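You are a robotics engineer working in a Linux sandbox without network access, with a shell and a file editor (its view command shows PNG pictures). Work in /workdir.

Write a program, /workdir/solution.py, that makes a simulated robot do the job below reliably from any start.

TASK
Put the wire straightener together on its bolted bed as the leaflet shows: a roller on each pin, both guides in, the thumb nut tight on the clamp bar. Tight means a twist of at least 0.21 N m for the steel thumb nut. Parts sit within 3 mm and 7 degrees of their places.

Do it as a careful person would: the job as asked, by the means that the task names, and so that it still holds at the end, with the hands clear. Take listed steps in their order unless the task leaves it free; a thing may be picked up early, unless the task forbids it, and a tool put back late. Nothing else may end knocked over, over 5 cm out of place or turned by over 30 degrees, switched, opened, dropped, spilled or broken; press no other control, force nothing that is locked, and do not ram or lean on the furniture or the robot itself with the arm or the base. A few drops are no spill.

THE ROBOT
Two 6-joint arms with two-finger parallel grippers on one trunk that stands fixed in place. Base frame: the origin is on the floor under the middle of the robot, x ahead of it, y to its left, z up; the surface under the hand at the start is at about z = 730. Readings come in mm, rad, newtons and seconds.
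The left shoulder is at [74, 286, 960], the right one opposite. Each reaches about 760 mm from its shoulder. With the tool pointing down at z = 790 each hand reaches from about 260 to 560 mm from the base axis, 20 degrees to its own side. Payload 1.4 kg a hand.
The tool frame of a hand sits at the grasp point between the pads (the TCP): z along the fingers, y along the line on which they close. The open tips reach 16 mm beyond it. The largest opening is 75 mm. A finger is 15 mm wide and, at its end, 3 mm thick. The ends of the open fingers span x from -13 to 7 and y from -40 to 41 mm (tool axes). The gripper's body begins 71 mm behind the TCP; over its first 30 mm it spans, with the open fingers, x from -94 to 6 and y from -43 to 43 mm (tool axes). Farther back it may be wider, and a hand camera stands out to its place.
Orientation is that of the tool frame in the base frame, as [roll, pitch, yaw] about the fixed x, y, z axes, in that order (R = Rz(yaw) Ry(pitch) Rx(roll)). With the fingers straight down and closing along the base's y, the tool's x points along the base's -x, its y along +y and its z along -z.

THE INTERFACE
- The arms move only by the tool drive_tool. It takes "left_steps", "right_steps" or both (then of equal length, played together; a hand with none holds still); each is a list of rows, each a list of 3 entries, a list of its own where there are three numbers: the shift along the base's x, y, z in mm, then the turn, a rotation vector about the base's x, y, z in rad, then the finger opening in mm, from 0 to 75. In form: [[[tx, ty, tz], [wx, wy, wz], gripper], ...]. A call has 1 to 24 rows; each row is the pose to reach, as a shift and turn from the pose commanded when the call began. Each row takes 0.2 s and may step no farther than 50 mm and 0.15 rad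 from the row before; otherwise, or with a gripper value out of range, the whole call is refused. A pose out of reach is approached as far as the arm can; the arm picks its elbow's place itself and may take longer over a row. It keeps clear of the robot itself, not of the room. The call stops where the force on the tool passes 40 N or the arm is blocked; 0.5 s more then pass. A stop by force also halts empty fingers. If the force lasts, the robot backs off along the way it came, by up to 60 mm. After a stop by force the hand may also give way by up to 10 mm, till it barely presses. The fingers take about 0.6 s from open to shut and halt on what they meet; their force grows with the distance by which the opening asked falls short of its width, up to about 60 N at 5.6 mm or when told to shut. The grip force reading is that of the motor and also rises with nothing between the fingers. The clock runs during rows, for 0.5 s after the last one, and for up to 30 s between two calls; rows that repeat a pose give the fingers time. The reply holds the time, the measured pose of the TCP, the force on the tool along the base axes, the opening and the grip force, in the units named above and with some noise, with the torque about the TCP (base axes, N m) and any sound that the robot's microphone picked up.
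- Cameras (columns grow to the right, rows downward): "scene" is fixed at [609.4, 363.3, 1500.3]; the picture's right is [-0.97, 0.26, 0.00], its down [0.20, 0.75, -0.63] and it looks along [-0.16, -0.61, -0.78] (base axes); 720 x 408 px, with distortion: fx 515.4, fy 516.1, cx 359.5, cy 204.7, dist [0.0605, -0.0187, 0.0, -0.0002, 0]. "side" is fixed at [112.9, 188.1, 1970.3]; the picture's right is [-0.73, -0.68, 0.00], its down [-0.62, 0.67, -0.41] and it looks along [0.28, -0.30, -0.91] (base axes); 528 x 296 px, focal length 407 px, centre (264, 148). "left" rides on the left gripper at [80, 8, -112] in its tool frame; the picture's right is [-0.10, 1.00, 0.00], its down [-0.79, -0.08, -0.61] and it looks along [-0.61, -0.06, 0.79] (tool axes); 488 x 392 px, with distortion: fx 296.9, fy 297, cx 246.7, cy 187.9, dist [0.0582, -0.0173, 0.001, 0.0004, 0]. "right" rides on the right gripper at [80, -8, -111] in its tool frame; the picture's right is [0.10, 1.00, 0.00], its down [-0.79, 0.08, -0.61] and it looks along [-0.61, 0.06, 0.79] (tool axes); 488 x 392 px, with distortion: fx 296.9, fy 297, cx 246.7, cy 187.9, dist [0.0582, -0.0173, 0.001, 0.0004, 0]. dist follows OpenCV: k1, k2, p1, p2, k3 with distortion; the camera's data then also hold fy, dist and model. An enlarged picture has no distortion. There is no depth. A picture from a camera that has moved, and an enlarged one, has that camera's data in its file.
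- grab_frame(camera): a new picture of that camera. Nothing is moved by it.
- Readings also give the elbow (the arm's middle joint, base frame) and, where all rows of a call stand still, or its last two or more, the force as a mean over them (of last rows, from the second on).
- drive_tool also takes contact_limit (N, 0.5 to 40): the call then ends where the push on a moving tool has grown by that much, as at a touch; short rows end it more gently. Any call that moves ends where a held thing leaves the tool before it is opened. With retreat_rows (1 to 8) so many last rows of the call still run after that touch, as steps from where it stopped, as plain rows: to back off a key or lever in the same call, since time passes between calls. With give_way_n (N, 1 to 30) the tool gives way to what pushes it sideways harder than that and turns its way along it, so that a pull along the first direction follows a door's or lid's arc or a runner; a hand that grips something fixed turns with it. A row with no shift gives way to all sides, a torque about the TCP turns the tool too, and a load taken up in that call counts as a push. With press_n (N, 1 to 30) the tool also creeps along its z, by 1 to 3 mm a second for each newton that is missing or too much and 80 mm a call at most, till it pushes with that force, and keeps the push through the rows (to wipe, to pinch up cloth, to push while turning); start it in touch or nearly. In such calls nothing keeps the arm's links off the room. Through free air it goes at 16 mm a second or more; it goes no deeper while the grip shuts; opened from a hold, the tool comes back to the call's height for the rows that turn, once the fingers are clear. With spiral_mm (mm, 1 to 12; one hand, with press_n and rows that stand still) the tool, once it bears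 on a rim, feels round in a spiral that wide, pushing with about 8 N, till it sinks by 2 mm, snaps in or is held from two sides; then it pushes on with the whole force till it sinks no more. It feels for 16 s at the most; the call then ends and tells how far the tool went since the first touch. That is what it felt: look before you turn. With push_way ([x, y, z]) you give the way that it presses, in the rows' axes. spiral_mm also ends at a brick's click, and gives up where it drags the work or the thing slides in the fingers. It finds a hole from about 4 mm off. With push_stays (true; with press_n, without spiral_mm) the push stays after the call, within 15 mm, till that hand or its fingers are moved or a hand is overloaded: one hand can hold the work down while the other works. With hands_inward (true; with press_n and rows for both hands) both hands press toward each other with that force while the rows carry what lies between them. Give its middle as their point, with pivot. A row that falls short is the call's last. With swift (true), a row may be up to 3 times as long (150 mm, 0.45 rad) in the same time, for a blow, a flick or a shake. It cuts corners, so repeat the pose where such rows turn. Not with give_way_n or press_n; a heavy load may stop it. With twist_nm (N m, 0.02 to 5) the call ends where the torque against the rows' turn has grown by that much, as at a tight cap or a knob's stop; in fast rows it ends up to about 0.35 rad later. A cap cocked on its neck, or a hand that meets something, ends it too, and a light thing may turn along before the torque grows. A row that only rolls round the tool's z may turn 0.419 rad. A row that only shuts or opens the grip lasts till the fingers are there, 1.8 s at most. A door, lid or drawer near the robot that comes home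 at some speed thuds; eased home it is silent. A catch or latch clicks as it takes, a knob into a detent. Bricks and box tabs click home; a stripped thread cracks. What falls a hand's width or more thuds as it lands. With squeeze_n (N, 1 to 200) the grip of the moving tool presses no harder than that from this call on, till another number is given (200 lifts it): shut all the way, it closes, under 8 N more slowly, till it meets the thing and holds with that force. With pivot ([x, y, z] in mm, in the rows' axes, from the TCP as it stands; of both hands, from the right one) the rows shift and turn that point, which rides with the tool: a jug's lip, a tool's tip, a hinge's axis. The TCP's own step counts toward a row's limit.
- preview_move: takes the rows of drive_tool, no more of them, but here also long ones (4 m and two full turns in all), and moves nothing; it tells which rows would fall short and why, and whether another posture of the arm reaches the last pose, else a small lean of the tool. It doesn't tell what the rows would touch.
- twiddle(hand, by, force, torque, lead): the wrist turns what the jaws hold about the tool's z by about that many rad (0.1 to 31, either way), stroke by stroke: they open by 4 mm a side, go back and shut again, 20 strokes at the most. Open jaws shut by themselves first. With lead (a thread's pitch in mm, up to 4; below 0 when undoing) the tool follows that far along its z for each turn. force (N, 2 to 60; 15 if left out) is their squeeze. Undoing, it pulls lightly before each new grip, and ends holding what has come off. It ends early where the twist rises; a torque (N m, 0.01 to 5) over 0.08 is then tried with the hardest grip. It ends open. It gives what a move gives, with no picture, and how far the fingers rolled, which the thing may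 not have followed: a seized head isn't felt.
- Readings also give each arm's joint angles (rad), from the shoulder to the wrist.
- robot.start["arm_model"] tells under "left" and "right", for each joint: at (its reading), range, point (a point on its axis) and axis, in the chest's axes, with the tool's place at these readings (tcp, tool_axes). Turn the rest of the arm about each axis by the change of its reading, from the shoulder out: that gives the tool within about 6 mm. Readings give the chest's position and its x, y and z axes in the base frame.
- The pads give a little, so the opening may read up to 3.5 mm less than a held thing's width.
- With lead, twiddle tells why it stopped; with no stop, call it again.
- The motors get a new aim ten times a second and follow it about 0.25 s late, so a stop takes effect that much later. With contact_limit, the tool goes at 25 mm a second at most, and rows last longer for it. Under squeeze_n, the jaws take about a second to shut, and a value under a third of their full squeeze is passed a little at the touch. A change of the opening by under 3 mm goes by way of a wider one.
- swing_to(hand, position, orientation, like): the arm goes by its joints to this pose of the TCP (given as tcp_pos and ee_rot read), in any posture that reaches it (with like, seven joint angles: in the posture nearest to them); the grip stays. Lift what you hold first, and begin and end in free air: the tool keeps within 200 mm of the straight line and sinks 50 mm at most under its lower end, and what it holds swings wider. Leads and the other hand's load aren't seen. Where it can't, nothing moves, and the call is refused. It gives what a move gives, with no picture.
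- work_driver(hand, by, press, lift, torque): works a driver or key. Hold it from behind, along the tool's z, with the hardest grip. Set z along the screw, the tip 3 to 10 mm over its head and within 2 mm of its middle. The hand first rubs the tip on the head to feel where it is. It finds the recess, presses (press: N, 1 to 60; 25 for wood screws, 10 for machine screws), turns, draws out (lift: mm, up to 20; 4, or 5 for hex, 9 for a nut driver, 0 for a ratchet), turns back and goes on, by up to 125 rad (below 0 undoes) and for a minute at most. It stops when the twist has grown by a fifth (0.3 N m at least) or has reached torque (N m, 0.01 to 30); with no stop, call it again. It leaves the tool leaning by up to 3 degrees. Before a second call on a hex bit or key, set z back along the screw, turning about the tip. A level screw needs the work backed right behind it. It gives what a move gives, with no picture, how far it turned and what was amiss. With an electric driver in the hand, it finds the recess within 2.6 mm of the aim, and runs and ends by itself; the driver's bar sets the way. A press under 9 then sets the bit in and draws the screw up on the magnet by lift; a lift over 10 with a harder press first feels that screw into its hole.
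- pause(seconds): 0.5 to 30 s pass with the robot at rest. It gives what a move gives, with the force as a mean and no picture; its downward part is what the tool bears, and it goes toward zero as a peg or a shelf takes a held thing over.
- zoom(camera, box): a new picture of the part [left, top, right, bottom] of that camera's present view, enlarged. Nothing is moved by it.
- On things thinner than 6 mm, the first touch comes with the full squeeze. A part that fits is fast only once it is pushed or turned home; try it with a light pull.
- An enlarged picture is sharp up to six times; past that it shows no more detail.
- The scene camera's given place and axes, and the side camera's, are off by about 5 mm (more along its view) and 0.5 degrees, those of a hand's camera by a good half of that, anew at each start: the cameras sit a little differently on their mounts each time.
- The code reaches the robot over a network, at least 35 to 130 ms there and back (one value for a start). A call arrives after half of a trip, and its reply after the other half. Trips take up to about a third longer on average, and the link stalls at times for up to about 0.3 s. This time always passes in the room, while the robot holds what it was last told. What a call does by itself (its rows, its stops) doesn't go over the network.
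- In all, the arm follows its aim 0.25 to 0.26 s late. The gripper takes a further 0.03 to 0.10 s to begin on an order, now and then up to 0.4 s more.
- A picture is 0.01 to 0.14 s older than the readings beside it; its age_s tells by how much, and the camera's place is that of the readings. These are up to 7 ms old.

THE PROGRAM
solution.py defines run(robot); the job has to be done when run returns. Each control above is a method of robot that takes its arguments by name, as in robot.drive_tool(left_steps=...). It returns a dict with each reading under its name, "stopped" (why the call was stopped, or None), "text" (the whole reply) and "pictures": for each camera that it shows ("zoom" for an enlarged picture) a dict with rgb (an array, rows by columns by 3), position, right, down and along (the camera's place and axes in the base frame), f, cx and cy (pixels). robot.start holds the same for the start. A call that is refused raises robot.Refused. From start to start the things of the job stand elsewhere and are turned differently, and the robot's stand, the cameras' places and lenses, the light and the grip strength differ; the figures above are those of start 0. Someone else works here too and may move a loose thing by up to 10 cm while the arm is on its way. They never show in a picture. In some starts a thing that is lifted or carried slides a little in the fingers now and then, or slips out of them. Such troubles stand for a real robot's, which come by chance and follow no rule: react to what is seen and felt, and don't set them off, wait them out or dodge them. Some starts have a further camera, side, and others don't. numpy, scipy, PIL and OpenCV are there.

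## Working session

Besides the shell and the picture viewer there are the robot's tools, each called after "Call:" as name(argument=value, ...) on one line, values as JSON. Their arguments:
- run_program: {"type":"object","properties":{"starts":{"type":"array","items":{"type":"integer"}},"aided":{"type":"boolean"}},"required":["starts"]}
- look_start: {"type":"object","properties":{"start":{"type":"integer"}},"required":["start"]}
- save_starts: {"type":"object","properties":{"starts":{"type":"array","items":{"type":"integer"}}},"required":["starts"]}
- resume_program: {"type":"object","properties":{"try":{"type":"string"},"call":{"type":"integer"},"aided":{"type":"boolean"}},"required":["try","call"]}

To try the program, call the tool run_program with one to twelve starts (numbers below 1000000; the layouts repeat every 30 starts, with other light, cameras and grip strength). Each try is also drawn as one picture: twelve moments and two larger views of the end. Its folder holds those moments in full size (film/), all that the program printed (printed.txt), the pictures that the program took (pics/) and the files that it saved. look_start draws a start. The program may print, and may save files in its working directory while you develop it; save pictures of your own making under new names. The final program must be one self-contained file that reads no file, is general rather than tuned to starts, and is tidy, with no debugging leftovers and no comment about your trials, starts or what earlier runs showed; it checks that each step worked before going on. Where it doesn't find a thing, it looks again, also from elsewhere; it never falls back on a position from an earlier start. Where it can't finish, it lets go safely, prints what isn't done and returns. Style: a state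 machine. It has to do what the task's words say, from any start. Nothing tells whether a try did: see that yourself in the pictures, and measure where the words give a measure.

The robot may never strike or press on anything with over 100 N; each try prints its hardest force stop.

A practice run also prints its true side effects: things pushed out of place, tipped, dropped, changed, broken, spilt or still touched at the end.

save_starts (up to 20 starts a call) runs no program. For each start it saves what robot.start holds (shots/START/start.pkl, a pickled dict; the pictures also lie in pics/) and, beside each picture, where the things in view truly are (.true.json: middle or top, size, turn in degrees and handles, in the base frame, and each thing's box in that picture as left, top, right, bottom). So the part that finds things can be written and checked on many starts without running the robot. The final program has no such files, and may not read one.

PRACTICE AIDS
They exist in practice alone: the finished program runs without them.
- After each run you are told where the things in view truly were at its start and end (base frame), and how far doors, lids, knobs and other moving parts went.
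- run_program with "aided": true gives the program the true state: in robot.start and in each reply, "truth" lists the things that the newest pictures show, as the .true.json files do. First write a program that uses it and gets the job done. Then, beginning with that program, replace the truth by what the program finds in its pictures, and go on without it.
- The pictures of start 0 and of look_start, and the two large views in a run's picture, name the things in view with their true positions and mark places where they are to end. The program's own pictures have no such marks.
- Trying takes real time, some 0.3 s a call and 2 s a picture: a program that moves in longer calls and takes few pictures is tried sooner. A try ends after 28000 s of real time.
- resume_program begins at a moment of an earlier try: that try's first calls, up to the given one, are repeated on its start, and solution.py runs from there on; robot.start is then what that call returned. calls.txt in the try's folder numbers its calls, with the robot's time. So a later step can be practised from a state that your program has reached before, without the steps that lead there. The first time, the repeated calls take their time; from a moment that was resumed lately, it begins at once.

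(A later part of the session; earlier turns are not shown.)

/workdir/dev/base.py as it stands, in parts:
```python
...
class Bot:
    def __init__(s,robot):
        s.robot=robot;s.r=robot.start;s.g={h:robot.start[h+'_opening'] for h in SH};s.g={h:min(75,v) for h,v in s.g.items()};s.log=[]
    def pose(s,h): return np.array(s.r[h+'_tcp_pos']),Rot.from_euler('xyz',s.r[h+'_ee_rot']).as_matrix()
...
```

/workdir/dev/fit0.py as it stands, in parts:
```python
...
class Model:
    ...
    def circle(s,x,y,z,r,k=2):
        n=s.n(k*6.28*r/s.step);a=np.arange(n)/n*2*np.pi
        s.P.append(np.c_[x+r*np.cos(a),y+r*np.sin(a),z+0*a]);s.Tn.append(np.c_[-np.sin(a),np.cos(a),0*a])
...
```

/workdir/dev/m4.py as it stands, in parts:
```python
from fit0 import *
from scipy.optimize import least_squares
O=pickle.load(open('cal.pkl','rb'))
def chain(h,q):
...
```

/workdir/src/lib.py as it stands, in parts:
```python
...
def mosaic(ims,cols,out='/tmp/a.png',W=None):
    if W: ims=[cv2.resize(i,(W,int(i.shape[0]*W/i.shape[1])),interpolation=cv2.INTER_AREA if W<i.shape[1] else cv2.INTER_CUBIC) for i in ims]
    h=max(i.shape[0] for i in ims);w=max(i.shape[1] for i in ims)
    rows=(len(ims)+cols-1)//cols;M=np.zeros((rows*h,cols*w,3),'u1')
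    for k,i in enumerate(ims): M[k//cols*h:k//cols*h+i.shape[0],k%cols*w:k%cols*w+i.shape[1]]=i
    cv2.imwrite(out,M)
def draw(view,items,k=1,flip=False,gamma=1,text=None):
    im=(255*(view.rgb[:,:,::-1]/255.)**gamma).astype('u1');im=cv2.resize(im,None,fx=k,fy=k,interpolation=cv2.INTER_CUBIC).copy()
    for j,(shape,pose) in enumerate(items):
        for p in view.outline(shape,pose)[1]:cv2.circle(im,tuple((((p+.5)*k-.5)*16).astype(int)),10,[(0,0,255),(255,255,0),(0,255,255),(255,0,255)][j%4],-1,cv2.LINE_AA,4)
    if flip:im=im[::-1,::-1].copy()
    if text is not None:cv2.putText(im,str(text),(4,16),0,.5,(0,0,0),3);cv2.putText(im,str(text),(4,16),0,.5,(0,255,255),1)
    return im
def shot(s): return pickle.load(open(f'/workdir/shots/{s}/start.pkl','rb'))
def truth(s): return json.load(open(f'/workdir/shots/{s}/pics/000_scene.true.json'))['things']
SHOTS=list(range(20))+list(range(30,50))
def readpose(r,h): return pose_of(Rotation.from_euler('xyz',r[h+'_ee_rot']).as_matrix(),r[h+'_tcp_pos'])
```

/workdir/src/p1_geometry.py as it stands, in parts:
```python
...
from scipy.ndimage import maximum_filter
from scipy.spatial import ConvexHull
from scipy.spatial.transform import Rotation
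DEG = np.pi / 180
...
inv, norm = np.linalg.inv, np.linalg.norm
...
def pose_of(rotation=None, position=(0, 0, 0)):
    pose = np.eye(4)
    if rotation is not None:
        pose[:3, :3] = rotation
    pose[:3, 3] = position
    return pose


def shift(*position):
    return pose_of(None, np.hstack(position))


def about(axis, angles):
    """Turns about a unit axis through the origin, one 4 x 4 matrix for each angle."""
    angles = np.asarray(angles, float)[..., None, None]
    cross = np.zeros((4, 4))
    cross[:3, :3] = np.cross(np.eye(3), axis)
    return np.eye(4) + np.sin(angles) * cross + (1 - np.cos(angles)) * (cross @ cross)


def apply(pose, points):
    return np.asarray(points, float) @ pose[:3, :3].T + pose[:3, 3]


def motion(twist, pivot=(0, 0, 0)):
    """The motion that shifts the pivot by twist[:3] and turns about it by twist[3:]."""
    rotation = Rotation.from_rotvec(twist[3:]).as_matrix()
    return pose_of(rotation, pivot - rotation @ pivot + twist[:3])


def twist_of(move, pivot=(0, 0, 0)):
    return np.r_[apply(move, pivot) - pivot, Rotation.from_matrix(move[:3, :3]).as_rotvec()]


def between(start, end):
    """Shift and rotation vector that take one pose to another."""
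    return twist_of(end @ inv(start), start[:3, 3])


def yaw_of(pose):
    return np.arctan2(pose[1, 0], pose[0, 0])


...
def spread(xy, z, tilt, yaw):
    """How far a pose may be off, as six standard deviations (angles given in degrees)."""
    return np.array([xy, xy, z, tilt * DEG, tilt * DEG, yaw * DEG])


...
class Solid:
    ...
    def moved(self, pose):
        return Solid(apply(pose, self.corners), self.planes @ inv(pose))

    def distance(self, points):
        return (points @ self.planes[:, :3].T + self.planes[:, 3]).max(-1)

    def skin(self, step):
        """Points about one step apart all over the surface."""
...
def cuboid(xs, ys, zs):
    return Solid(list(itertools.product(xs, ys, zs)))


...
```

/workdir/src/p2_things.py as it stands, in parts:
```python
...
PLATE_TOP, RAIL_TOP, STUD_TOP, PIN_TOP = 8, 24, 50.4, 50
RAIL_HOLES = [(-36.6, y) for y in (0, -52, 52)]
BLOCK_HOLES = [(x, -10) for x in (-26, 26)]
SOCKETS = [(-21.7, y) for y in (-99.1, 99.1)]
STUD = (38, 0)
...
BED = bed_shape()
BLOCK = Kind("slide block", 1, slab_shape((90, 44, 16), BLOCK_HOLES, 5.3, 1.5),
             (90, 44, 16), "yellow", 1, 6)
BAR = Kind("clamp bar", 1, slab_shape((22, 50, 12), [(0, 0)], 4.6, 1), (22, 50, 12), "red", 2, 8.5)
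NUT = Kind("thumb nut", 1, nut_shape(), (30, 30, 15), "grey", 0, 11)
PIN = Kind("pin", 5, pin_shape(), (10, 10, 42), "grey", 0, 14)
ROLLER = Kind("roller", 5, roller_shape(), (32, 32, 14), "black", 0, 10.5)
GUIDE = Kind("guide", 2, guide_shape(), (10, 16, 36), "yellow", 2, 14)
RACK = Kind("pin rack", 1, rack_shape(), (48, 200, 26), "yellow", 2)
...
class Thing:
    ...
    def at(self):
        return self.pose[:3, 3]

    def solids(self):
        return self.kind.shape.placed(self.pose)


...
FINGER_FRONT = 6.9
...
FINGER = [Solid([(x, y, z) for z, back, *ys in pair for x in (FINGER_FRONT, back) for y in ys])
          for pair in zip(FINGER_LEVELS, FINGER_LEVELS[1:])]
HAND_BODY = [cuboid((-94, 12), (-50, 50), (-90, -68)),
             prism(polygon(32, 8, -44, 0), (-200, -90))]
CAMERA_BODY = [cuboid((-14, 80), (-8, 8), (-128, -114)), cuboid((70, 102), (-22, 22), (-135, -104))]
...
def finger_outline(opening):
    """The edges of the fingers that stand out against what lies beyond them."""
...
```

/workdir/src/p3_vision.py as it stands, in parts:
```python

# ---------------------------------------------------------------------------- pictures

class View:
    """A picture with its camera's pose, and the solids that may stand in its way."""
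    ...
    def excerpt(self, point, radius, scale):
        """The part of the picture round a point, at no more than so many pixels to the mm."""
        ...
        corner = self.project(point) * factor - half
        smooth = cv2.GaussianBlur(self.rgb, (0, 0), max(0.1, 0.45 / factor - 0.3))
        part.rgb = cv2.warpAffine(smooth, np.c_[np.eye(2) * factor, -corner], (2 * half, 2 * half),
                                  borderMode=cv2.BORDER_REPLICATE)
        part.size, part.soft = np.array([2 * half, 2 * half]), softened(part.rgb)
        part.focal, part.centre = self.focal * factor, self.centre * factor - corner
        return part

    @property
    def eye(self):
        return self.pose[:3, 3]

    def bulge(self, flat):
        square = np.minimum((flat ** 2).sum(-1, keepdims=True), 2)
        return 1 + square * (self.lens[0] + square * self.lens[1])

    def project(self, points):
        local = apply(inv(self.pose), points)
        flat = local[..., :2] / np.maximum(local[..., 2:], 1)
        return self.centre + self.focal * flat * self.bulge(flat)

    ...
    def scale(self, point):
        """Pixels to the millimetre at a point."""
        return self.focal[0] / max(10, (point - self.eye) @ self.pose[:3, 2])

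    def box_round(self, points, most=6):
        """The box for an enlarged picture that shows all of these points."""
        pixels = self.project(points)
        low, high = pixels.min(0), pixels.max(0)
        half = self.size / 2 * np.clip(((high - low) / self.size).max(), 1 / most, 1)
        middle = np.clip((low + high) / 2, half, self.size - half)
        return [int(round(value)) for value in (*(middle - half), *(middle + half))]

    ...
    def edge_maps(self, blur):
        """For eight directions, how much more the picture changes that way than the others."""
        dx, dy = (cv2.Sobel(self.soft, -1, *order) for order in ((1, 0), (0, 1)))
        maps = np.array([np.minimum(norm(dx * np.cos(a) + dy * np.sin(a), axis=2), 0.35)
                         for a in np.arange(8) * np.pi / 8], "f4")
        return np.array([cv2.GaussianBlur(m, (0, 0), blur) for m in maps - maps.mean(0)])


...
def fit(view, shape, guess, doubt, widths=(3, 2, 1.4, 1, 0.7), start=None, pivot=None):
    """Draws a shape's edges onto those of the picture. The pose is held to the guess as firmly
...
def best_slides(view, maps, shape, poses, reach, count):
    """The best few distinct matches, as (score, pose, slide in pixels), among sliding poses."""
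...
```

```bash
cd /workdir/src; cat > p5_arm.py <<'E'


# ---------------------------------------------------------------------------- the arms

FLIP = np.diag([-1.0, 1, -1, 1])        # the tool pointing down, its camera toward -x
SHOULDERS = {"left": (60, 300, 960), "right": (60, -300, 960)}
UPPER_ARM, FOREARM, WRIST, FLANGE = 264, (245, 60), 74, (44, 166.3)
LINKS = [(shift(0, 0, 0), Z), (shift(20, 0, 0), Y),
         (shift(0, 0, UPPER_ARM) @ about(Y, -np.pi / 2), Y),
         (shift(FOREARM[0], 0, FOREARM[1]) @ about(Y, -np.pi / 2), Y),
         (shift(0, 0, -WRIST), X), (shift(0, 0, 0), -Z)]
JOINT_RANGES = np.array([(-2.5, 2.5), (-1.53, 2.05), (0.3, 3.0), (-1.53, 1.53), (-1.53, 1.53),
                         (-2.05, 2.05)])
LONGEST_SPAN = 507                      # from the shoulder to the wrist
YAW_PLAY = 0.13 * DEG                   # the first joint's backlash, which no reading shows


def joint_frames(joints):
    """The frames of the six joints and of the tool, seen from the shoulder."""
    frames = [np.eye(4)]
    for (link, axis), angle in zip(LINKS, np.moveaxis(joints, -1, 0)):
        frames.append(frames[-1] @ link @ about(axis, angle))
    return frames[1:] + [frames[-1] @ shift(-FLANGE[0], 0, -FLANGE[1]) @ FLIP]


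def forward(joints):
    return joint_frames(joints)[-1]


def backward(tools):
    """Joint angles for tool poses seen from the shoulder, and the span that each takes."""
    wrist = (tools @ (-FLANGE[0], 0, -FLANGE[1], 1))[..., :3]
    yaw = np.arctan2(wrist[..., 1], wrist[..., 0])
    way = (about(Z, -yaw) @ tools)[..., :3, 2]
    pitch, side = np.arctan2(way[..., 0], -way[..., 2]), np.arcsin(np.clip(way[..., 1], -1, 1))
    rest = about(X, -side) @ about(Y, pitch) @ about(Z, -yaw) @ tools @ FLIP
    out = np.hypot(wrist[..., 0], wrist[..., 1]) - 20 - WRIST * np.sin(pitch)
    up = wrist[..., 2] + WRIST * np.cos(pitch)
    span, forearm = np.hypot(out, up), np.hypot(*FOREARM)
    bend = np.arccos(np.clip((span ** 2 - UPPER_ARM ** 2 - forearm ** 2) / (2 * UPPER_ARM * forearm),
                             -1, 1))
    rise = np.arctan2(up, out) + np.arctan2(forearm * np.sin(bend), UPPER_ARM + forearm * np.cos(bend))
    elbow = bend + np.arctan2(FOREARM[1], FOREARM[0])
    roll = -np.arctan2(rest[..., 1, 0], rest[..., 0, 0])
    return np.stack([yaw, np.pi / 2 - rise, elbow, np.pi / 2 + rise - elbow - pitch, side, roll],
                    -1), span


def eased(count):
    """Shares of a way for so many rows, starting and ending softly."""
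    return (1 - np.cos(np.arange(1, count + 1) / count * np.pi)) / 2


def rows_needed(twist, pace, turn=0.13):
    return max(1, int(np.ceil(1.57 * max(norm(twist[:3]) / pace, norm(twist[3:]) / turn))))


class Arm:
    """One arm: where its hand truly is, and how to get it to a pose in spite of soft joints."""

    def __init__(self, robot, side, base):
        self.robot, self.side = robot, side
        self.shoulder = base @ shift(SHOULDERS[side])
        self.errors = np.zeros(18)      # joint zeros, the shoulder's place, the hand's place
        self.local = np.eye(4)          # what the last picture of the bed left unexplained
        self.sightings = []
        self.command = self.reading_in(robot.start)
        self.joints = backward(self.command)[0]
        self.slack = 0.0                # where the first joint stands in its backlash
        self.lag = np.c_[np.zeros(6), np.array([0.15, 0.5, 0.5, 0.7, 0.5, 0.7]) * DEG]
        self.lag_doubt = np.tile(np.diag([0.5 * DEG, 0.2 * DEG]) ** 2, (6, 1, 1))
        self.opening = 75.0
        self.reply = robot.start
        self.lens = View(robot.start["pictures"][side])
        self.read_mount = inv(shift(SHOULDERS[side]) @ self.command) @ self.lens.read_pose
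        self.mount = self.read_mount
        self.calibrated = False

    # ---- where the hand is

    def reading_in(self, reply):
        rotation = Rotation.from_euler("xyz", reply[self.side + "_ee_rot"]).as_matrix()
        return pose_of(rotation, np.subtract(reply[self.side + "_tcp_pos"], SHOULDERS[self.side]))

    def note(self, reading):
        joints = backward(reading)[0]
        self.slack = np.clip(self.slack + joints[0] - self.joints[0], -YAW_PLAY, YAW_PLAY)
        self.joints = joints

    @property
    def links(self):
        return self.joints - np.eye(6)[0] * self.slack

    @property
    def gap(self):
        """The measured opening of the fingers."""
        return self.reply[self.side + "_opening"]

    def model(self, links, errors):
        return (self.shoulder @ motion(errors[6:12]) @ forward(links + errors[:6])
                @ motion(errors[12:]))

    def tool_at(self, links):
        return self.local @ self.model(links, self.errors)

    @property
    def tool(self):
        return self.tool_at(self.links)

    def links_for(self, tools):
        origin = self.local @ self.shoulder @ motion(self.errors[6:12])
        joints, span = backward(inv(origin) @ tools @ inv(motion(self.errors[12:])))
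        return joints - self.errors[:6], span

    def within_reach(self, tool):
        """The pose, drawn in toward the shoulder as far as it is out of reach."""
        for _ in range(3):
            inward = (self.shoulder[:3, 3] - tool[:3, 3]) * (1, 1, 0)
            tool = shift(inward / norm(inward) * max(0, self.links_for(tool)[1] - LONGEST_SPAN)) @ tool
        return tool

    def learn_place(self, tool, trust):
        """Takes in that the hand is truly at this pose, and fits the arm's errors anew."""
        near = [s for s in self.sightings if norm(s[0] - self.links) < 6 * DEG]
        self.sightings = [s for s in self.sightings if not any(s is n for n in near[1:])]
        self.sightings.append((self.links, tool, trust))
        links, tools, trusts = (np.array(column) for column in zip(*self.sightings))
        doubt = np.r_[np.full(6, 3.5 * DEG), spread(8, 2, 0.1, 0.6), spread(1, 1, 0.4, 0.4)]

        def misses(errors):
            now = self.model(links, errors)
            turns = Rotation.from_matrix(now[:, :3, :3] @ tools[:, :3, :3].transpose(0, 2, 1))
            off = np.c_[now[:, :3, 3] - tools[:, :3, 3], turns.as_rotvec()] / spread(1, 1, 0.3, 0.3)
            return np.r_[(off * trusts[:, None]).ravel(), errors / doubt]

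        self.errors = least_squares(misses, self.errors, x_scale=doubt, loss="soft_l1",
                                    f_scale=2, max_nfev=8).x
        self.local = tool @ inv(self.model(self.links, self.errors))

    # ---- its camera

    def picture(self, points=None, most=3):
        """A picture from the hand's camera; an enlarged one if points to be shown are given."""
        if points is None:
            view = View(self.robot.grab_frame(camera=self.side)["pictures"][self.side])
        else:
            self.lens.pose = self.tool @ self.mount
            box = self.lens.box_round(points, most)
            view = View(self.robot.zoom(camera=self.side, box=box)["pictures"]["zoom"])
        self.note(inv(shift(SHOULDERS[self.side])) @ view.read_pose @ inv(self.read_mount))
        view.pose = self.tool @ self.mount
        return view

    def find_fingers(self, view):
        """Measures how the camera sits on the hand, by the outline of the open fingers."""
        view = view.seen_from(view.pose @ inv(self.read_mount))
        outline = finger_outline(self.gap)
        _, _, slide = best_slides(view, view.edge_maps(1.5), outline, [np.eye(4)], 22, 1)[0]
        start = shift(view.pose[:3, :2] @ slide / view.scale(np.zeros(3)))
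        found = fit(view, outline, np.eye(4), spread(4, 4, 0.3, 0.3), (3, 2, 2, 1.4, 1), start)
        if found.support > 0.6:
            self.mount = inv(found.pose) @ self.read_mount
        return found.support > 0.6

    # ---- moving

    def send(self, aims, **options):
        """Drives through poses as the motors read them. Tells whether it ran to the end."""
        rows = []
        for aim in aims:
            last = rows[-1] if rows else self.command
            step = between(last, aim)
            count = int(max(norm(step[:3]) / 48, norm(step[3:]) / 0.145)) + 1
            rows += [motion(step * (i + 1) / count, last[:3, 3]) @ last for i in range(count)]
        for first in range(0, len(rows), 24):
            twists = [between(self.command, row) for row in rows[first:first + 24]]
            steps = [[twist[:3].tolist(), twist[3:].tolist(), self.opening] for twist in twists]
            self.reply = self.robot.drive_tool(**{self.side + "_steps": steps}, **options)
            self.note(self.reading_in(self.reply))
            if self.reply["stopped"]:
                self.command = self.reading_in(self.reply)
                return False
            self.command = rows[first:first + 24][-1]
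        return True

    def follow(self, tools, rest=2, free=True):
        """Takes the hand through poses, one to a row. Each joint is aimed as far ahead as its
        friction holds it back; in free air that lag is learnt from where the joint stops."""
        links = np.vstack([self.links, self.links_for(np.array(tools))[0]])
        rows = np.arange(1, len(links))
        heading = links[np.minimum(rows + 1, rows[-1])] - links[np.maximum(rows - 3, 0)]
        heading = np.clip(heading / (0.07 * DEG), -1, 1)
        aims = links[1:] + self.lag[:, 0] + heading * self.lag[:, 1]
        aims[:, 0] += heading[:, 0] * YAW_PLAY + (1 - abs(heading[:, 0])) * self.slack
        aims = np.clip(aims, *JOINT_RANGES.T)
        done = self.send(forward(np.vstack([aims] + [aims[-1:]] * rest)))
        if done and free:
            self.learn_lag(aims[-1] - self.joints, heading[-1], abs(links[-1] - links[0]).max())
        return done

    def learn_lag(self, lags, heading, travel):
        """One Kalman step for each joint's sag and friction band."""
        self.lag_doubt += np.diag([0.05 * DEG + min(0.03 * travel, 0.6 * DEG), 0.015 * DEG]) ** 2
        for joint in np.flatnonzero(abs(heading) > 0.9):
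            way, doubt = np.array([1, heading[joint]]), self.lag_doubt[joint]
            gain = doubt @ way / (way @ doubt @ way + (0.12 * DEG + 0.004 * travel) ** 2)
            self.lag[joint] += gain * np.clip(lags[joint] - way @ self.lag[joint], -0.02, 0.02)
            self.lag_doubt[joint] = doubt - np.outer(gain, way @ doubt)
        self.lag[:, 1] = np.clip(self.lag[:, 1], 0.03 * DEG, 2 * DEG)

    def glide(self, goal, pace=12, rest=2, free=True):
        """Goes straight to a pose, by at most pace mm a row."""
        start = self.tool
        twist = between(start, goal)
        tools = [motion(twist * share, start[:3, 3]) @ start
                 for share in eased(rows_needed(twist, pace))]
        return self.follow([self.within_reach(tool) for tool in tools], rest, free)

    def sparing_yaw(self, goal, point):
        """The goal, leant about a point so that the first joint need not turn back by a hair."""
        change = self.links_for(goal)[0][0] - self.links[0]
        if change * self.slack > 0.03 * DEG * YAW_PLAY or abs(change) > 0.35 * DEG:
            return goal
        wrist = apply(goal, (-FLANGE[0], 0, -FLANGE[1]))
        outward = (wrist - self.shoulder[:3, 3]) * (1, 1, 0)
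        return motion(np.r_[0, 0, 0, outward * change / (wrist - point)[2]], point) @ goal

    def settle(self, goal, point, tolerance=0.4, pace=12):
        """Goes to a pose and corrects until a point that rides with the hand is in its place."""
        for _ in range(4):
            aim = self.sparing_yaw(goal, point)
            if not self.glide(aim, pace):
                return False
            miss = twist_of(self.tool @ inv(aim), point)
            if norm(miss[:3] * (1, 1, 0.5)) < tolerance and norm(miss[3:]) < 0.7 * DEG:
                break
        return True

    def set_fingers(self, opening, **options):
        self.opening = float(np.clip(opening, 0, 75))
        return self.send([self.command] * 2, **options)
E
python3 - <<'E'
s=open('p1_geometry.py').read()
s=s.replace("from scipy.spatial import","from scipy.optimize import least_squares\nfrom scipy.spatial import",1)
open('p1_geometry.py','w').write(s)
s=open('p3_vision.py').read()
s=s.replace('''    @property
    def eye(self):''','''    def seen_from(self, frame):
        """The same view, with its places given in another frame."""
        other = copy.copy(self)
        other.pose = inv(frame) @ self.pose
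        other.screens = [solid.moved(inv(frame)) for solid in self.screens]
        return other

    @property
    def eye(self):''')
open('p3_vision.py','w').write(s)
E
cat > p6_planning.py <<'E'


# ---------------------------------------------------------------------------- planning

CARRY_HEIGHT = 68                       # nothing on the table or the bed stands taller
PINCH = np.array([2, 0, 10.5])          # where the pads take a thing, in the tool frame
FINGERTIP = np.array([(FINGER_FRONT, 0, 16), (-4.4, 0, 16), (-27.6, 0, -12.45)])
FINGER_SKIN = np.vstack([solid.skin(step) for solid, step in zip(FINGER, (5, 9, 14, 22))])
BODY_SKIN = np.vstack([solid.skin(22) for solid in HAND_BODY]
                      + [solid.skin(11) for solid in CAMERA_BODY])
FINGER_GAP = 4                          # room between an open finger and the thing
TILTS = np.arange(-40, 56, 5) * DEG


def hand_points(opening):
    finger = FINGER_SKIN + (0, opening / 2, 0)
    return np.vstack([finger, finger * (1, -1, 1), BODY_SKIN])


def facing(azimuth, tilt):
    """The hand with its fingers leaning by tilt toward an azimuth, closing level."""
    return about(Z, azimuth) @ about(Y, -np.asarray(tilt)) @ FLIP


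@dataclass
class Room:
    """What stands round the table."""
    near_edge: float
    right_edge: float
    base: np.ndarray

    def __post_init__(self):
        self.wall_y = self.right_edge - 8
        wall = cuboid((-900, 900), (self.wall_y - 300, self.wall_y), (-100, 900))
        beam = cuboid((-80, 165), (-440, 440), (800, 870)).moved(self.base)
        self.solids = [wall, beam]

    def on_table(self, points, rim=0):
        return (points[..., 0] > self.near_edge + rim) & (points[..., 1] > self.right_edge + rim)


def crowding(tools, opening, solids):
    """A cost for how near the hand comes to solids at each pose; infinite where it meets one."""
    points = hand_points(opening)
    margins = 0.3 + 0.045 * np.maximum(0, norm(points[:, ::2] - PINCH[::2], axis=1) - 12)
    placed = np.einsum("nij,pj->npi", tools[:, :3, :3], points) + tools[:, None, :3, 3]
    over_table = (placed[..., 2] - margins).min(1, where=points[:, 2] < -20, initial=99)
    cost = np.where((over_table < 0) | (placed[..., 2].min(1) < 0), np.inf, np.exp(-over_table / 3))
    for solid in solids:
        low, high = solid.corners.min(0) - 16, solid.corners.max(0) + 16
        if not len(tools) or (tools[:, :3, 3].min(0) - high).max() > 220 \
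                or (low - tools[:, :3, 3].max(0)).max() > 220:
            continue
        poses, close = np.nonzero(placed[..., 2] < high[2])
        near = placed[poses, close]
        inside = ((near > low) & (near < high)).all(1)
        clear = np.full(len(tools), 99.0)
        np.minimum.at(clear, poses[inside], solid.distance(near[inside]) - margins[close[inside]])
        cost += np.where(clear < 0, np.inf, 1.5 * np.exp(-np.maximum(clear, 0) / 3))
    return cost


def strain(arm, tools):
    """A cost for how awkward each pose is for an arm; infinite where it is out of reach."""
    links, span = arm.links_for(tools)
    room = np.minimum(links - JOINT_RANGES[:, 0], JOINT_RANGES[:, 1] - links).min(-1)
    tilt = np.arctan2(-tools[..., 2, 0], -tools[..., 2, 2])
    cost = (np.maximum(0, span - 480) / 22) ** 2 + np.exp(-np.maximum(room, 0) / (5 * DEG)) * 2 \
        + ((tilt - 12 * DEG) / (28 * DEG)) ** 2 + 0.3 * links[..., 5] ** 2 + links[..., 4] ** 2
    return np.where((span > LONGEST_SPAN) | (room < 2.5 * DEG) | (tools[..., 2, 2] > -0.45),
                    np.inf, cost)


def effort(arm, tools, opening, solids, lift=0):
    """The cost of working at each pose, from which the hand has to rise by lift."""
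    cost = np.maximum(strain(arm, tools), strain(arm, shift(0, 0, lift) @ tools))
    able = np.isfinite(cost)
    if able.any():
        _, first, same = np.unique(tools[able].round(3) + 0.0, axis=0, return_index=True,
                                   return_inverse=True)
        cost[able] += crowding(tools[able][first], opening, solids)[same.ravel()]
    return cost


def upright(pose):
    return pose[2, 2] > 0.9


def grips(thing):
    """The ways to take a thing as it lies: for each width, the tool poses."""
    kind, pose = thing.kind, thing.pose
    if kind.turns == 0 and upright(pose):
        ways = [(kind.size[0], np.arange(0, 360, 10) * DEG)]
    else:
        ways = [(width, np.arctan2(axis[1], axis[0]) + np.array([-1, 1]) * np.pi / 2)
                for width, axis in zip(kind.size, pose[:3, :3].T) if width < 60 and abs(axis[2]) < 0.3]
    ends = [0] if upright(pose) or kind.height < 30 else [-9, 9]
    top = max(solid.corners[:, 2].max() for solid in thing.solids())
    for (width, azimuths), end in itertools.product(ways, ends):
        tools = facing(azimuths[:, None], TILTS).reshape(-1, 4, 4)
        tools[:, :2, 3] = apply(pose, (0, 0, end))[:2] - tools[:, :2, :3] @ PINCH
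        tools[:, 2, 3] = max(top - kind.bite, 2) - (tools[:, 2, :3] @ FINGERTIP.T).min(1)
        yield width, tools


def equivalents(kind, pose):
    """All poses in which a thing looks and works the same as in this one."""
    turns = pose @ about(Z, np.arange(0, 360, 360 / (kind.turns or 36)) * DEG)
    return turns if kind.turns else np.vstack([turns, turns @ about(X, np.pi)])


@dataclass
class Plan:
    """An arm, how it holds a thing, and the pose to bring the thing to."""
    cost: float = np.inf
    arm: object = None
    width: float = 0
    grip: np.ndarray = None     # the tool's pose in the thing's frame
    goal: np.ndarray = None


def pick_options(arm, thing, solids):
    """For each width, the grips that an arm can make on a thing, with their costs."""
    for width, tools in grips(thing):
        cost = effort(arm, tools, width + 2 * FINGER_GAP, solids, 18 if thing.kind is PIN else 0)
        able = np.isfinite(cost)
        if able.any():
            yield width, inv(thing.pose) @ tools[able], cost[able]


def best_plan(arm, kind, options, goal, solids, lift=0):
    """The cheapest of these grips for also putting the thing at a goal."""
    best, goals = Plan(), equivalents(kind, goal)
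    for width, holds, cost in options:
        tools = (goals[:, None] @ holds).reshape(-1, 4, 4)
        total = cost + effort(arm, tools, width + 2 * FINGER_GAP, solids, lift).reshape(len(goals), -1)
        turn, hold = np.unravel_index(total.argmin(), total.shape)
        if total.min() < best.cost:
            best = Plan(total.min(), arm, width, holds[hold], goals[turn])
    return best


@dataclass(eq=False)
class Seat:
    """A part's place on the bed."""
    kind: Kind
    pose: np.ndarray
    rim: float                  # the height at which the part's underside first meets it
    depth: float                # how far the hand takes the part in before it lets go
    hole: tuple = None          # which hole of the slide block it stands over

    def at_depth(self, depth):
        return shift(0, 0, self.rim + self.kind.height / 2 - depth - self.pose[2, 3]) @ self.pose


def leaflet_seats():
    """The places of all parts, in the leaflet's order; far ones come before near ones."""
    block = shift(3, 0, 16) @ about(Z, -90 * DEG)
    axles = [(apply(block, (*hole, 0))[:2], hole) for hole in BLOCK_HOLES]
    axles += [(place, None) for place in RAIL_HOLES]
    return [Seat(BLOCK, block, RAIL_TOP, 9),
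            Seat(BAR, shift(STUD, 30) @ about(Z, 90 * DEG), STUD_TOP, 25.5),
            Seat(NUT, shift(STUD, 43.5), STUD_TOP, 2),
            *[Seat(PIN, shift(place, 29), RAIL_TOP, 14, hole) for place, hole in axles],
            *[Seat(ROLLER, shift(place, 31), PIN_TOP, 12, hole) for place, hole in axles],
            *[Seat(GUIDE, shift(place, 26) @ about(Z, 90 * DEG), 24.2, 14) for place in SOCKETS]]
E
cat > /tmp/t8.py <<'E'
import sys;sys.path.insert(0,'/workdir/src')
from lib import *
B=pickle.load(open('/workdir/dev/beds.pkl','rb'))
NM={'slide block':BLOCK,'grooved roller':ROLLER,'wire guide':GUIDE,'clamp bar':BAR,'steel thumb nut':NUT,'pin rack':RACK,'axle pin':PIN}
class R:pass
def world(s):
    M=(B[s]+B[s+30])/2;base=inv(shift(M[:2,3],730)@about(Z,yaw_of(M)));r=R();r.start=shot(s)
    arms=[Arm(r,h,base) for h in SHOULDERS];room=Room(-317,-429,base)
    th=[Thing(NM[t['name']],base@shift(t['centre'])@about(Z,t['yaw']*DEG)) for t in truth(s) if t['name'] in NM]
    return arms,room,th
if __name__=='__main__':
  q=np.random.uniform(.4,1,(5,6));print(abs(backward(forward(q))[0]-q).max(),len(hand_points(10)))
  for s in map(int,sys.argv[1].split(',')):
    arms,room,th=world(s);out=[];t0=time.time()
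    for seat in leaflet_seats():
        best=Plan();pickable=False
        C=[t for t in th if t.kind is seat.kind and not t.seat]
        for t in C:
            sol=BED.solids+room.solids+[x for o in th if o is not t for x in o.solids()]
            for a in arms:
                op=list(pick_options(a,t,sol));t.ok=getattr(t,'ok',0)*(a is not arms[0]) or bool(op)
                p=best_plan(a,t.kind,op,seat.at_depth(seat.depth),sol,seat.depth+4)
                if p.cost<best.cost:best=p;bt=t
        tilt=lambda T:round(np.arctan2(-T[2,0],-T[2,2])/DEG)
        if best.arm:out.append(f'{seat.kind.name.split()[-1][:3]}:{best.arm.side[0]}{tilt(best.goal@best.grip)}/{best.cost:.0f}')
        else:bt=C[0];out.append(f'[{seat.kind.name.split()[-1][:3].upper()} {"stage" if bt.ok else "NOPICK"} {bt.at[0]:.0f},{bt.at[1]:.0f}]')
        bt.seat=seat;bt.pose=seat.pose
    print(s,f'{time.time()-t0:.0f}s',*out)
E
python3 /tmp/t8.py 0,1,2,3,4,5,6,7,8,9 > /tmp/o1 2>&1 & python3 /tmp/t8.py 10,11,12,13,14,15,16,17,18,19 >/tmp/o2 2>&1; wait; cat /tmp/o1 /tmp/o2
```

```text
1.1102230246251565e-15 555
0 8s [BLO stage -127,-84] bar:r30/2 nut:r25/1 pin:r25/1 pin:r15/0 pin:r15/0 pin:r10/0 pin:r20/0 rol:l20/0 rol:r15/0 rol:r15/0 rol:r10/0 rol:r25/1 gui:r10/1 gui:l30/2
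1 9s [BLO stage 8,217] bar:r30/2 nut:r20/0 pin:r15/0 pin:r15/0 pin:r10/0 pin:r10/0 pin:r10/0 rol:r15/0 rol:r10/0 rol:r15/0 rol:r20/0 rol:l10/0 gui:r10/0 gui:l10/0
2 8s [BLO stage -192,15] bar:r35/6 nut:r25/1 pin:r20/0 pin:r15/0 pin:r15/0 pin:r10/0 pin:r20/0 rol:r20/0 rol:r15/0 rol:r15/0 rol:r10/0 rol:l25/0 gui:r10/1 gui:l35/3
3 9s [BLO stage -26,217] bar:r30/3 nut:r25/1 pin:r20/0 pin:r15/0 pin:r15/0 pin:r10/0 pin:r20/0 rol:l20/0 rol:r15/0 rol:r15/0 rol:r10/0 rol:l15/0 gui:r10/1 gui:r35/2
4 7s [BLO stage -117,173] bar:r25/2 nut:r25/0 pin:r20/0 pin:r15/0 pin:r10/0 pin:r10/0 pin:r15/0 rol:r20/0 rol:r15/0 rol:r15/0 rol:r10/0 rol:r35/3 gui:r10/1 gui:l15/0
5 5s [BLO stage -53,189] [BAR NOPICK 191,-237] nut:r35/2 pin:r30/1 pin:r25/1 pin:r20/0 pin:r15/0 pin:r30/1 rol:l30/1 rol:r25/1 rol:r30/1 rol:r30/1 rol:r30/2 gui:r10/2 gui:l30/3
6 4s [BLO stage 69,266] bar:r40/5 nut:r35/2 pin:r30/1 pin:r25/1 pin:r25/1 pin:r20/0 pin:r30/1 rol:r30/1 rol:r25/1 rol:r25/1 rol:r35/2 rol:r45/4 gui:r20/0 [GUI NOPICK 121,42]
7 6s [BLO stage 85,175] bar:r40/3 nut:r35/2 pin:r30/1 pin:r25/1 pin:r25/0 pin:r20/0 pin:r30/1 rol:r30/1 rol:r25/1 rol:r25/1 rol:r20/0 rol:r30/1 gui:r20/1 gui:r40/4
8 8s [BLO stage -16,226] bar:r35/6 nut:r25/0 pin:r20/0 pin:r15/0 pin:r10/0 pin:r10/0 pin:r15/0 rol:r20/0 rol:r15/0 rol:r15/0 rol:r10/0 rol:l20/0 gui:r10/0 gui:l15/1
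9 5s [BLO stage -240,-21] bar:l50/8 nut:l10/0 pin:l10/0 pin:l10/0 pin:l10/0 pin:l15/0 pin:l15/0 rol:l15/0 rol:l20/0 rol:l20/1 rol:r45/3 rol:l50/8 gui:l10/1 gui:l35/3
7.771561172376096e-16 555
10 7s [BLO stage 16,176] bar:r-25/8 nut:r20/0 pin:r15/0 pin:r10/0 pin:r10/0 pin:r10/0 pin:r15/0 rol:l15/0 rol:r10/0 rol:r15/0 rol:r25/0 rol:r25/1 gui:r10/0 gui:r45/5
11 7s [BLO stage -135,159] [BAR NOPICK -155,-394] nut:r20/0 pin:r15/0 pin:r15/0 pin:r10/0 pin:r10/0 pin:r15/0 rol:l15/0 rol:r10/0 rol:r15/0 rol:r15/0 rol:r25/1 gui:r10/0 gui:r25/2
12 6s [BLO stage -154,194] [BAR stage -151,-385] nut:r30/1 pin:r25/1 pin:r20/0 pin:r15/0 pin:r10/0 pin:r25/1 rol:l20/0 rol:r20/0 rol:r20/1 rol:r10/0 rol:r30/1 gui:r10/1 gui:l20/1
13 7s [BLO stage -59,198] bar:r40/3 nut:r35/2 pin:r30/1 pin:r25/1 pin:r20/0 pin:r15/0 pin:r30/1 rol:l30/1 rol:r25/1 rol:r25/1 rol:r20/0 rol:l20/0 gui:r15/1 [GUI stage 103,-161]
14 5s [BLO stage -92,199] bar:r40/4 nut:r35/2 pin:r30/1 pin:r25/1 pin:r25/0 pin:r20/0 pin:r30/1 rol:l30/1 rol:r25/1 rol:r25/1 rol:r20/0 rol:l25/0 gui:r55/9 [GUI NOPICK -26,-414]
15 5s [BLO stage 7,226] bar:l45/4 nut:r35/1 pin:r30/1 pin:r25/1 pin:r20/0 pin:r15/0 pin:r25/1 rol:l30/1 rol:r25/1 rol:r20/1 rol:r15/0 rol:r40/4 gui:r25/1 gui:l20/1
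16 6s [BLO stage -40,191] bar:r35/3 nut:r30/1 pin:r25/1 pin:r20/0 pin:r20/0 pin:r15/0 pin:r25/1 rol:r25/1 rol:r20/0 rol:r20/1 rol:r15/0 rol:r30/1 gui:r15/0 [GUI NOPICK 119,104]
17 7s [BLO stage -187,165] bar:r25/2 nut:r20/0 pin:r15/0 pin:r15/0 pin:r10/0 pin:r10/0 pin:r15/0 rol:r15/0 rol:r15/0 rol:r25/1 rol:r10/1 rol:r35/2 gui:r10/0 gui:l20/1
18 4s [BLO stage -130,112] [BAR stage -109,-395] nut:r35/2 pin:r30/1 pin:r25/1 pin:r20/0 pin:r20/0 pin:r30/1 rol:l30/1 rol:r25/1 rol:r25/1 rol:r40/2 rol:r50/5 gui:r15/1 gui:l35/2
19 8s [BLO stage -184,161] bar:r20/2 nut:r-30/6 pin:r15/0 pin:r10/0 pin:r10/0 pin:r10/0 pin:r15/0 rol:r15/0 rol:r10/0 rol:r15/0 rol:r20/0 rol:r-5/3 gui:r10/0 gui:l10/1
```

```bash
cat > /tmp/t9.py <<'E'
import sys;sys.path.insert(0,'/workdir/src')
from lib import *
L=pickle.load(open('/workdir/runs/005_start0/log.pkl','rb'));ims=[]
for i in (0,1,5):
    v=View(L[i]['pic']);im=draw(v,[],1,False,.6)
    for h in SHOULDERS:
        T=readpose(L[i]['r'],h)
        for so in CAMERA_BODY:
            for p in v.project(apply(T,so.corners)):cv2.circle(im,tuple(p.astype(int).tolist()),2,(0,0,255),-1)
        cv2.circle(im,tuple(v.project(apply(T,(80,0,-111))).astype(int).tolist()),3,(0,255,0),-1);cv2.circle(im,tuple(v.project(apply(T,(0,0,0))).astype(int).tolist()),3,(255,0,0),-1)
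    ims.append(im);print(v.scale(readpose(L[i]['r'],'right')[:3,3]))
P=pickle.load(open('/workdir/runs/010_start9/tiles.pkl','rb'))
v=View(P[0]);T=readpose(shot(9),'right');e=v.excerpt(apply(T,(40,0,-110)),90,9);print(e.scale(apply(T,(80,0,-110)))*408/e.size[0]);ims.append(cv2.resize(draw(e,[],1,False,.6),(408,408),interpolation=cv2.INTER_CUBIC))
mosaic(ims,2)
E
python3 /tmp/t9.py
```

```text
1.405816668897398
1.0305033195108193
1.4577572401923649
2.131271638335204
```

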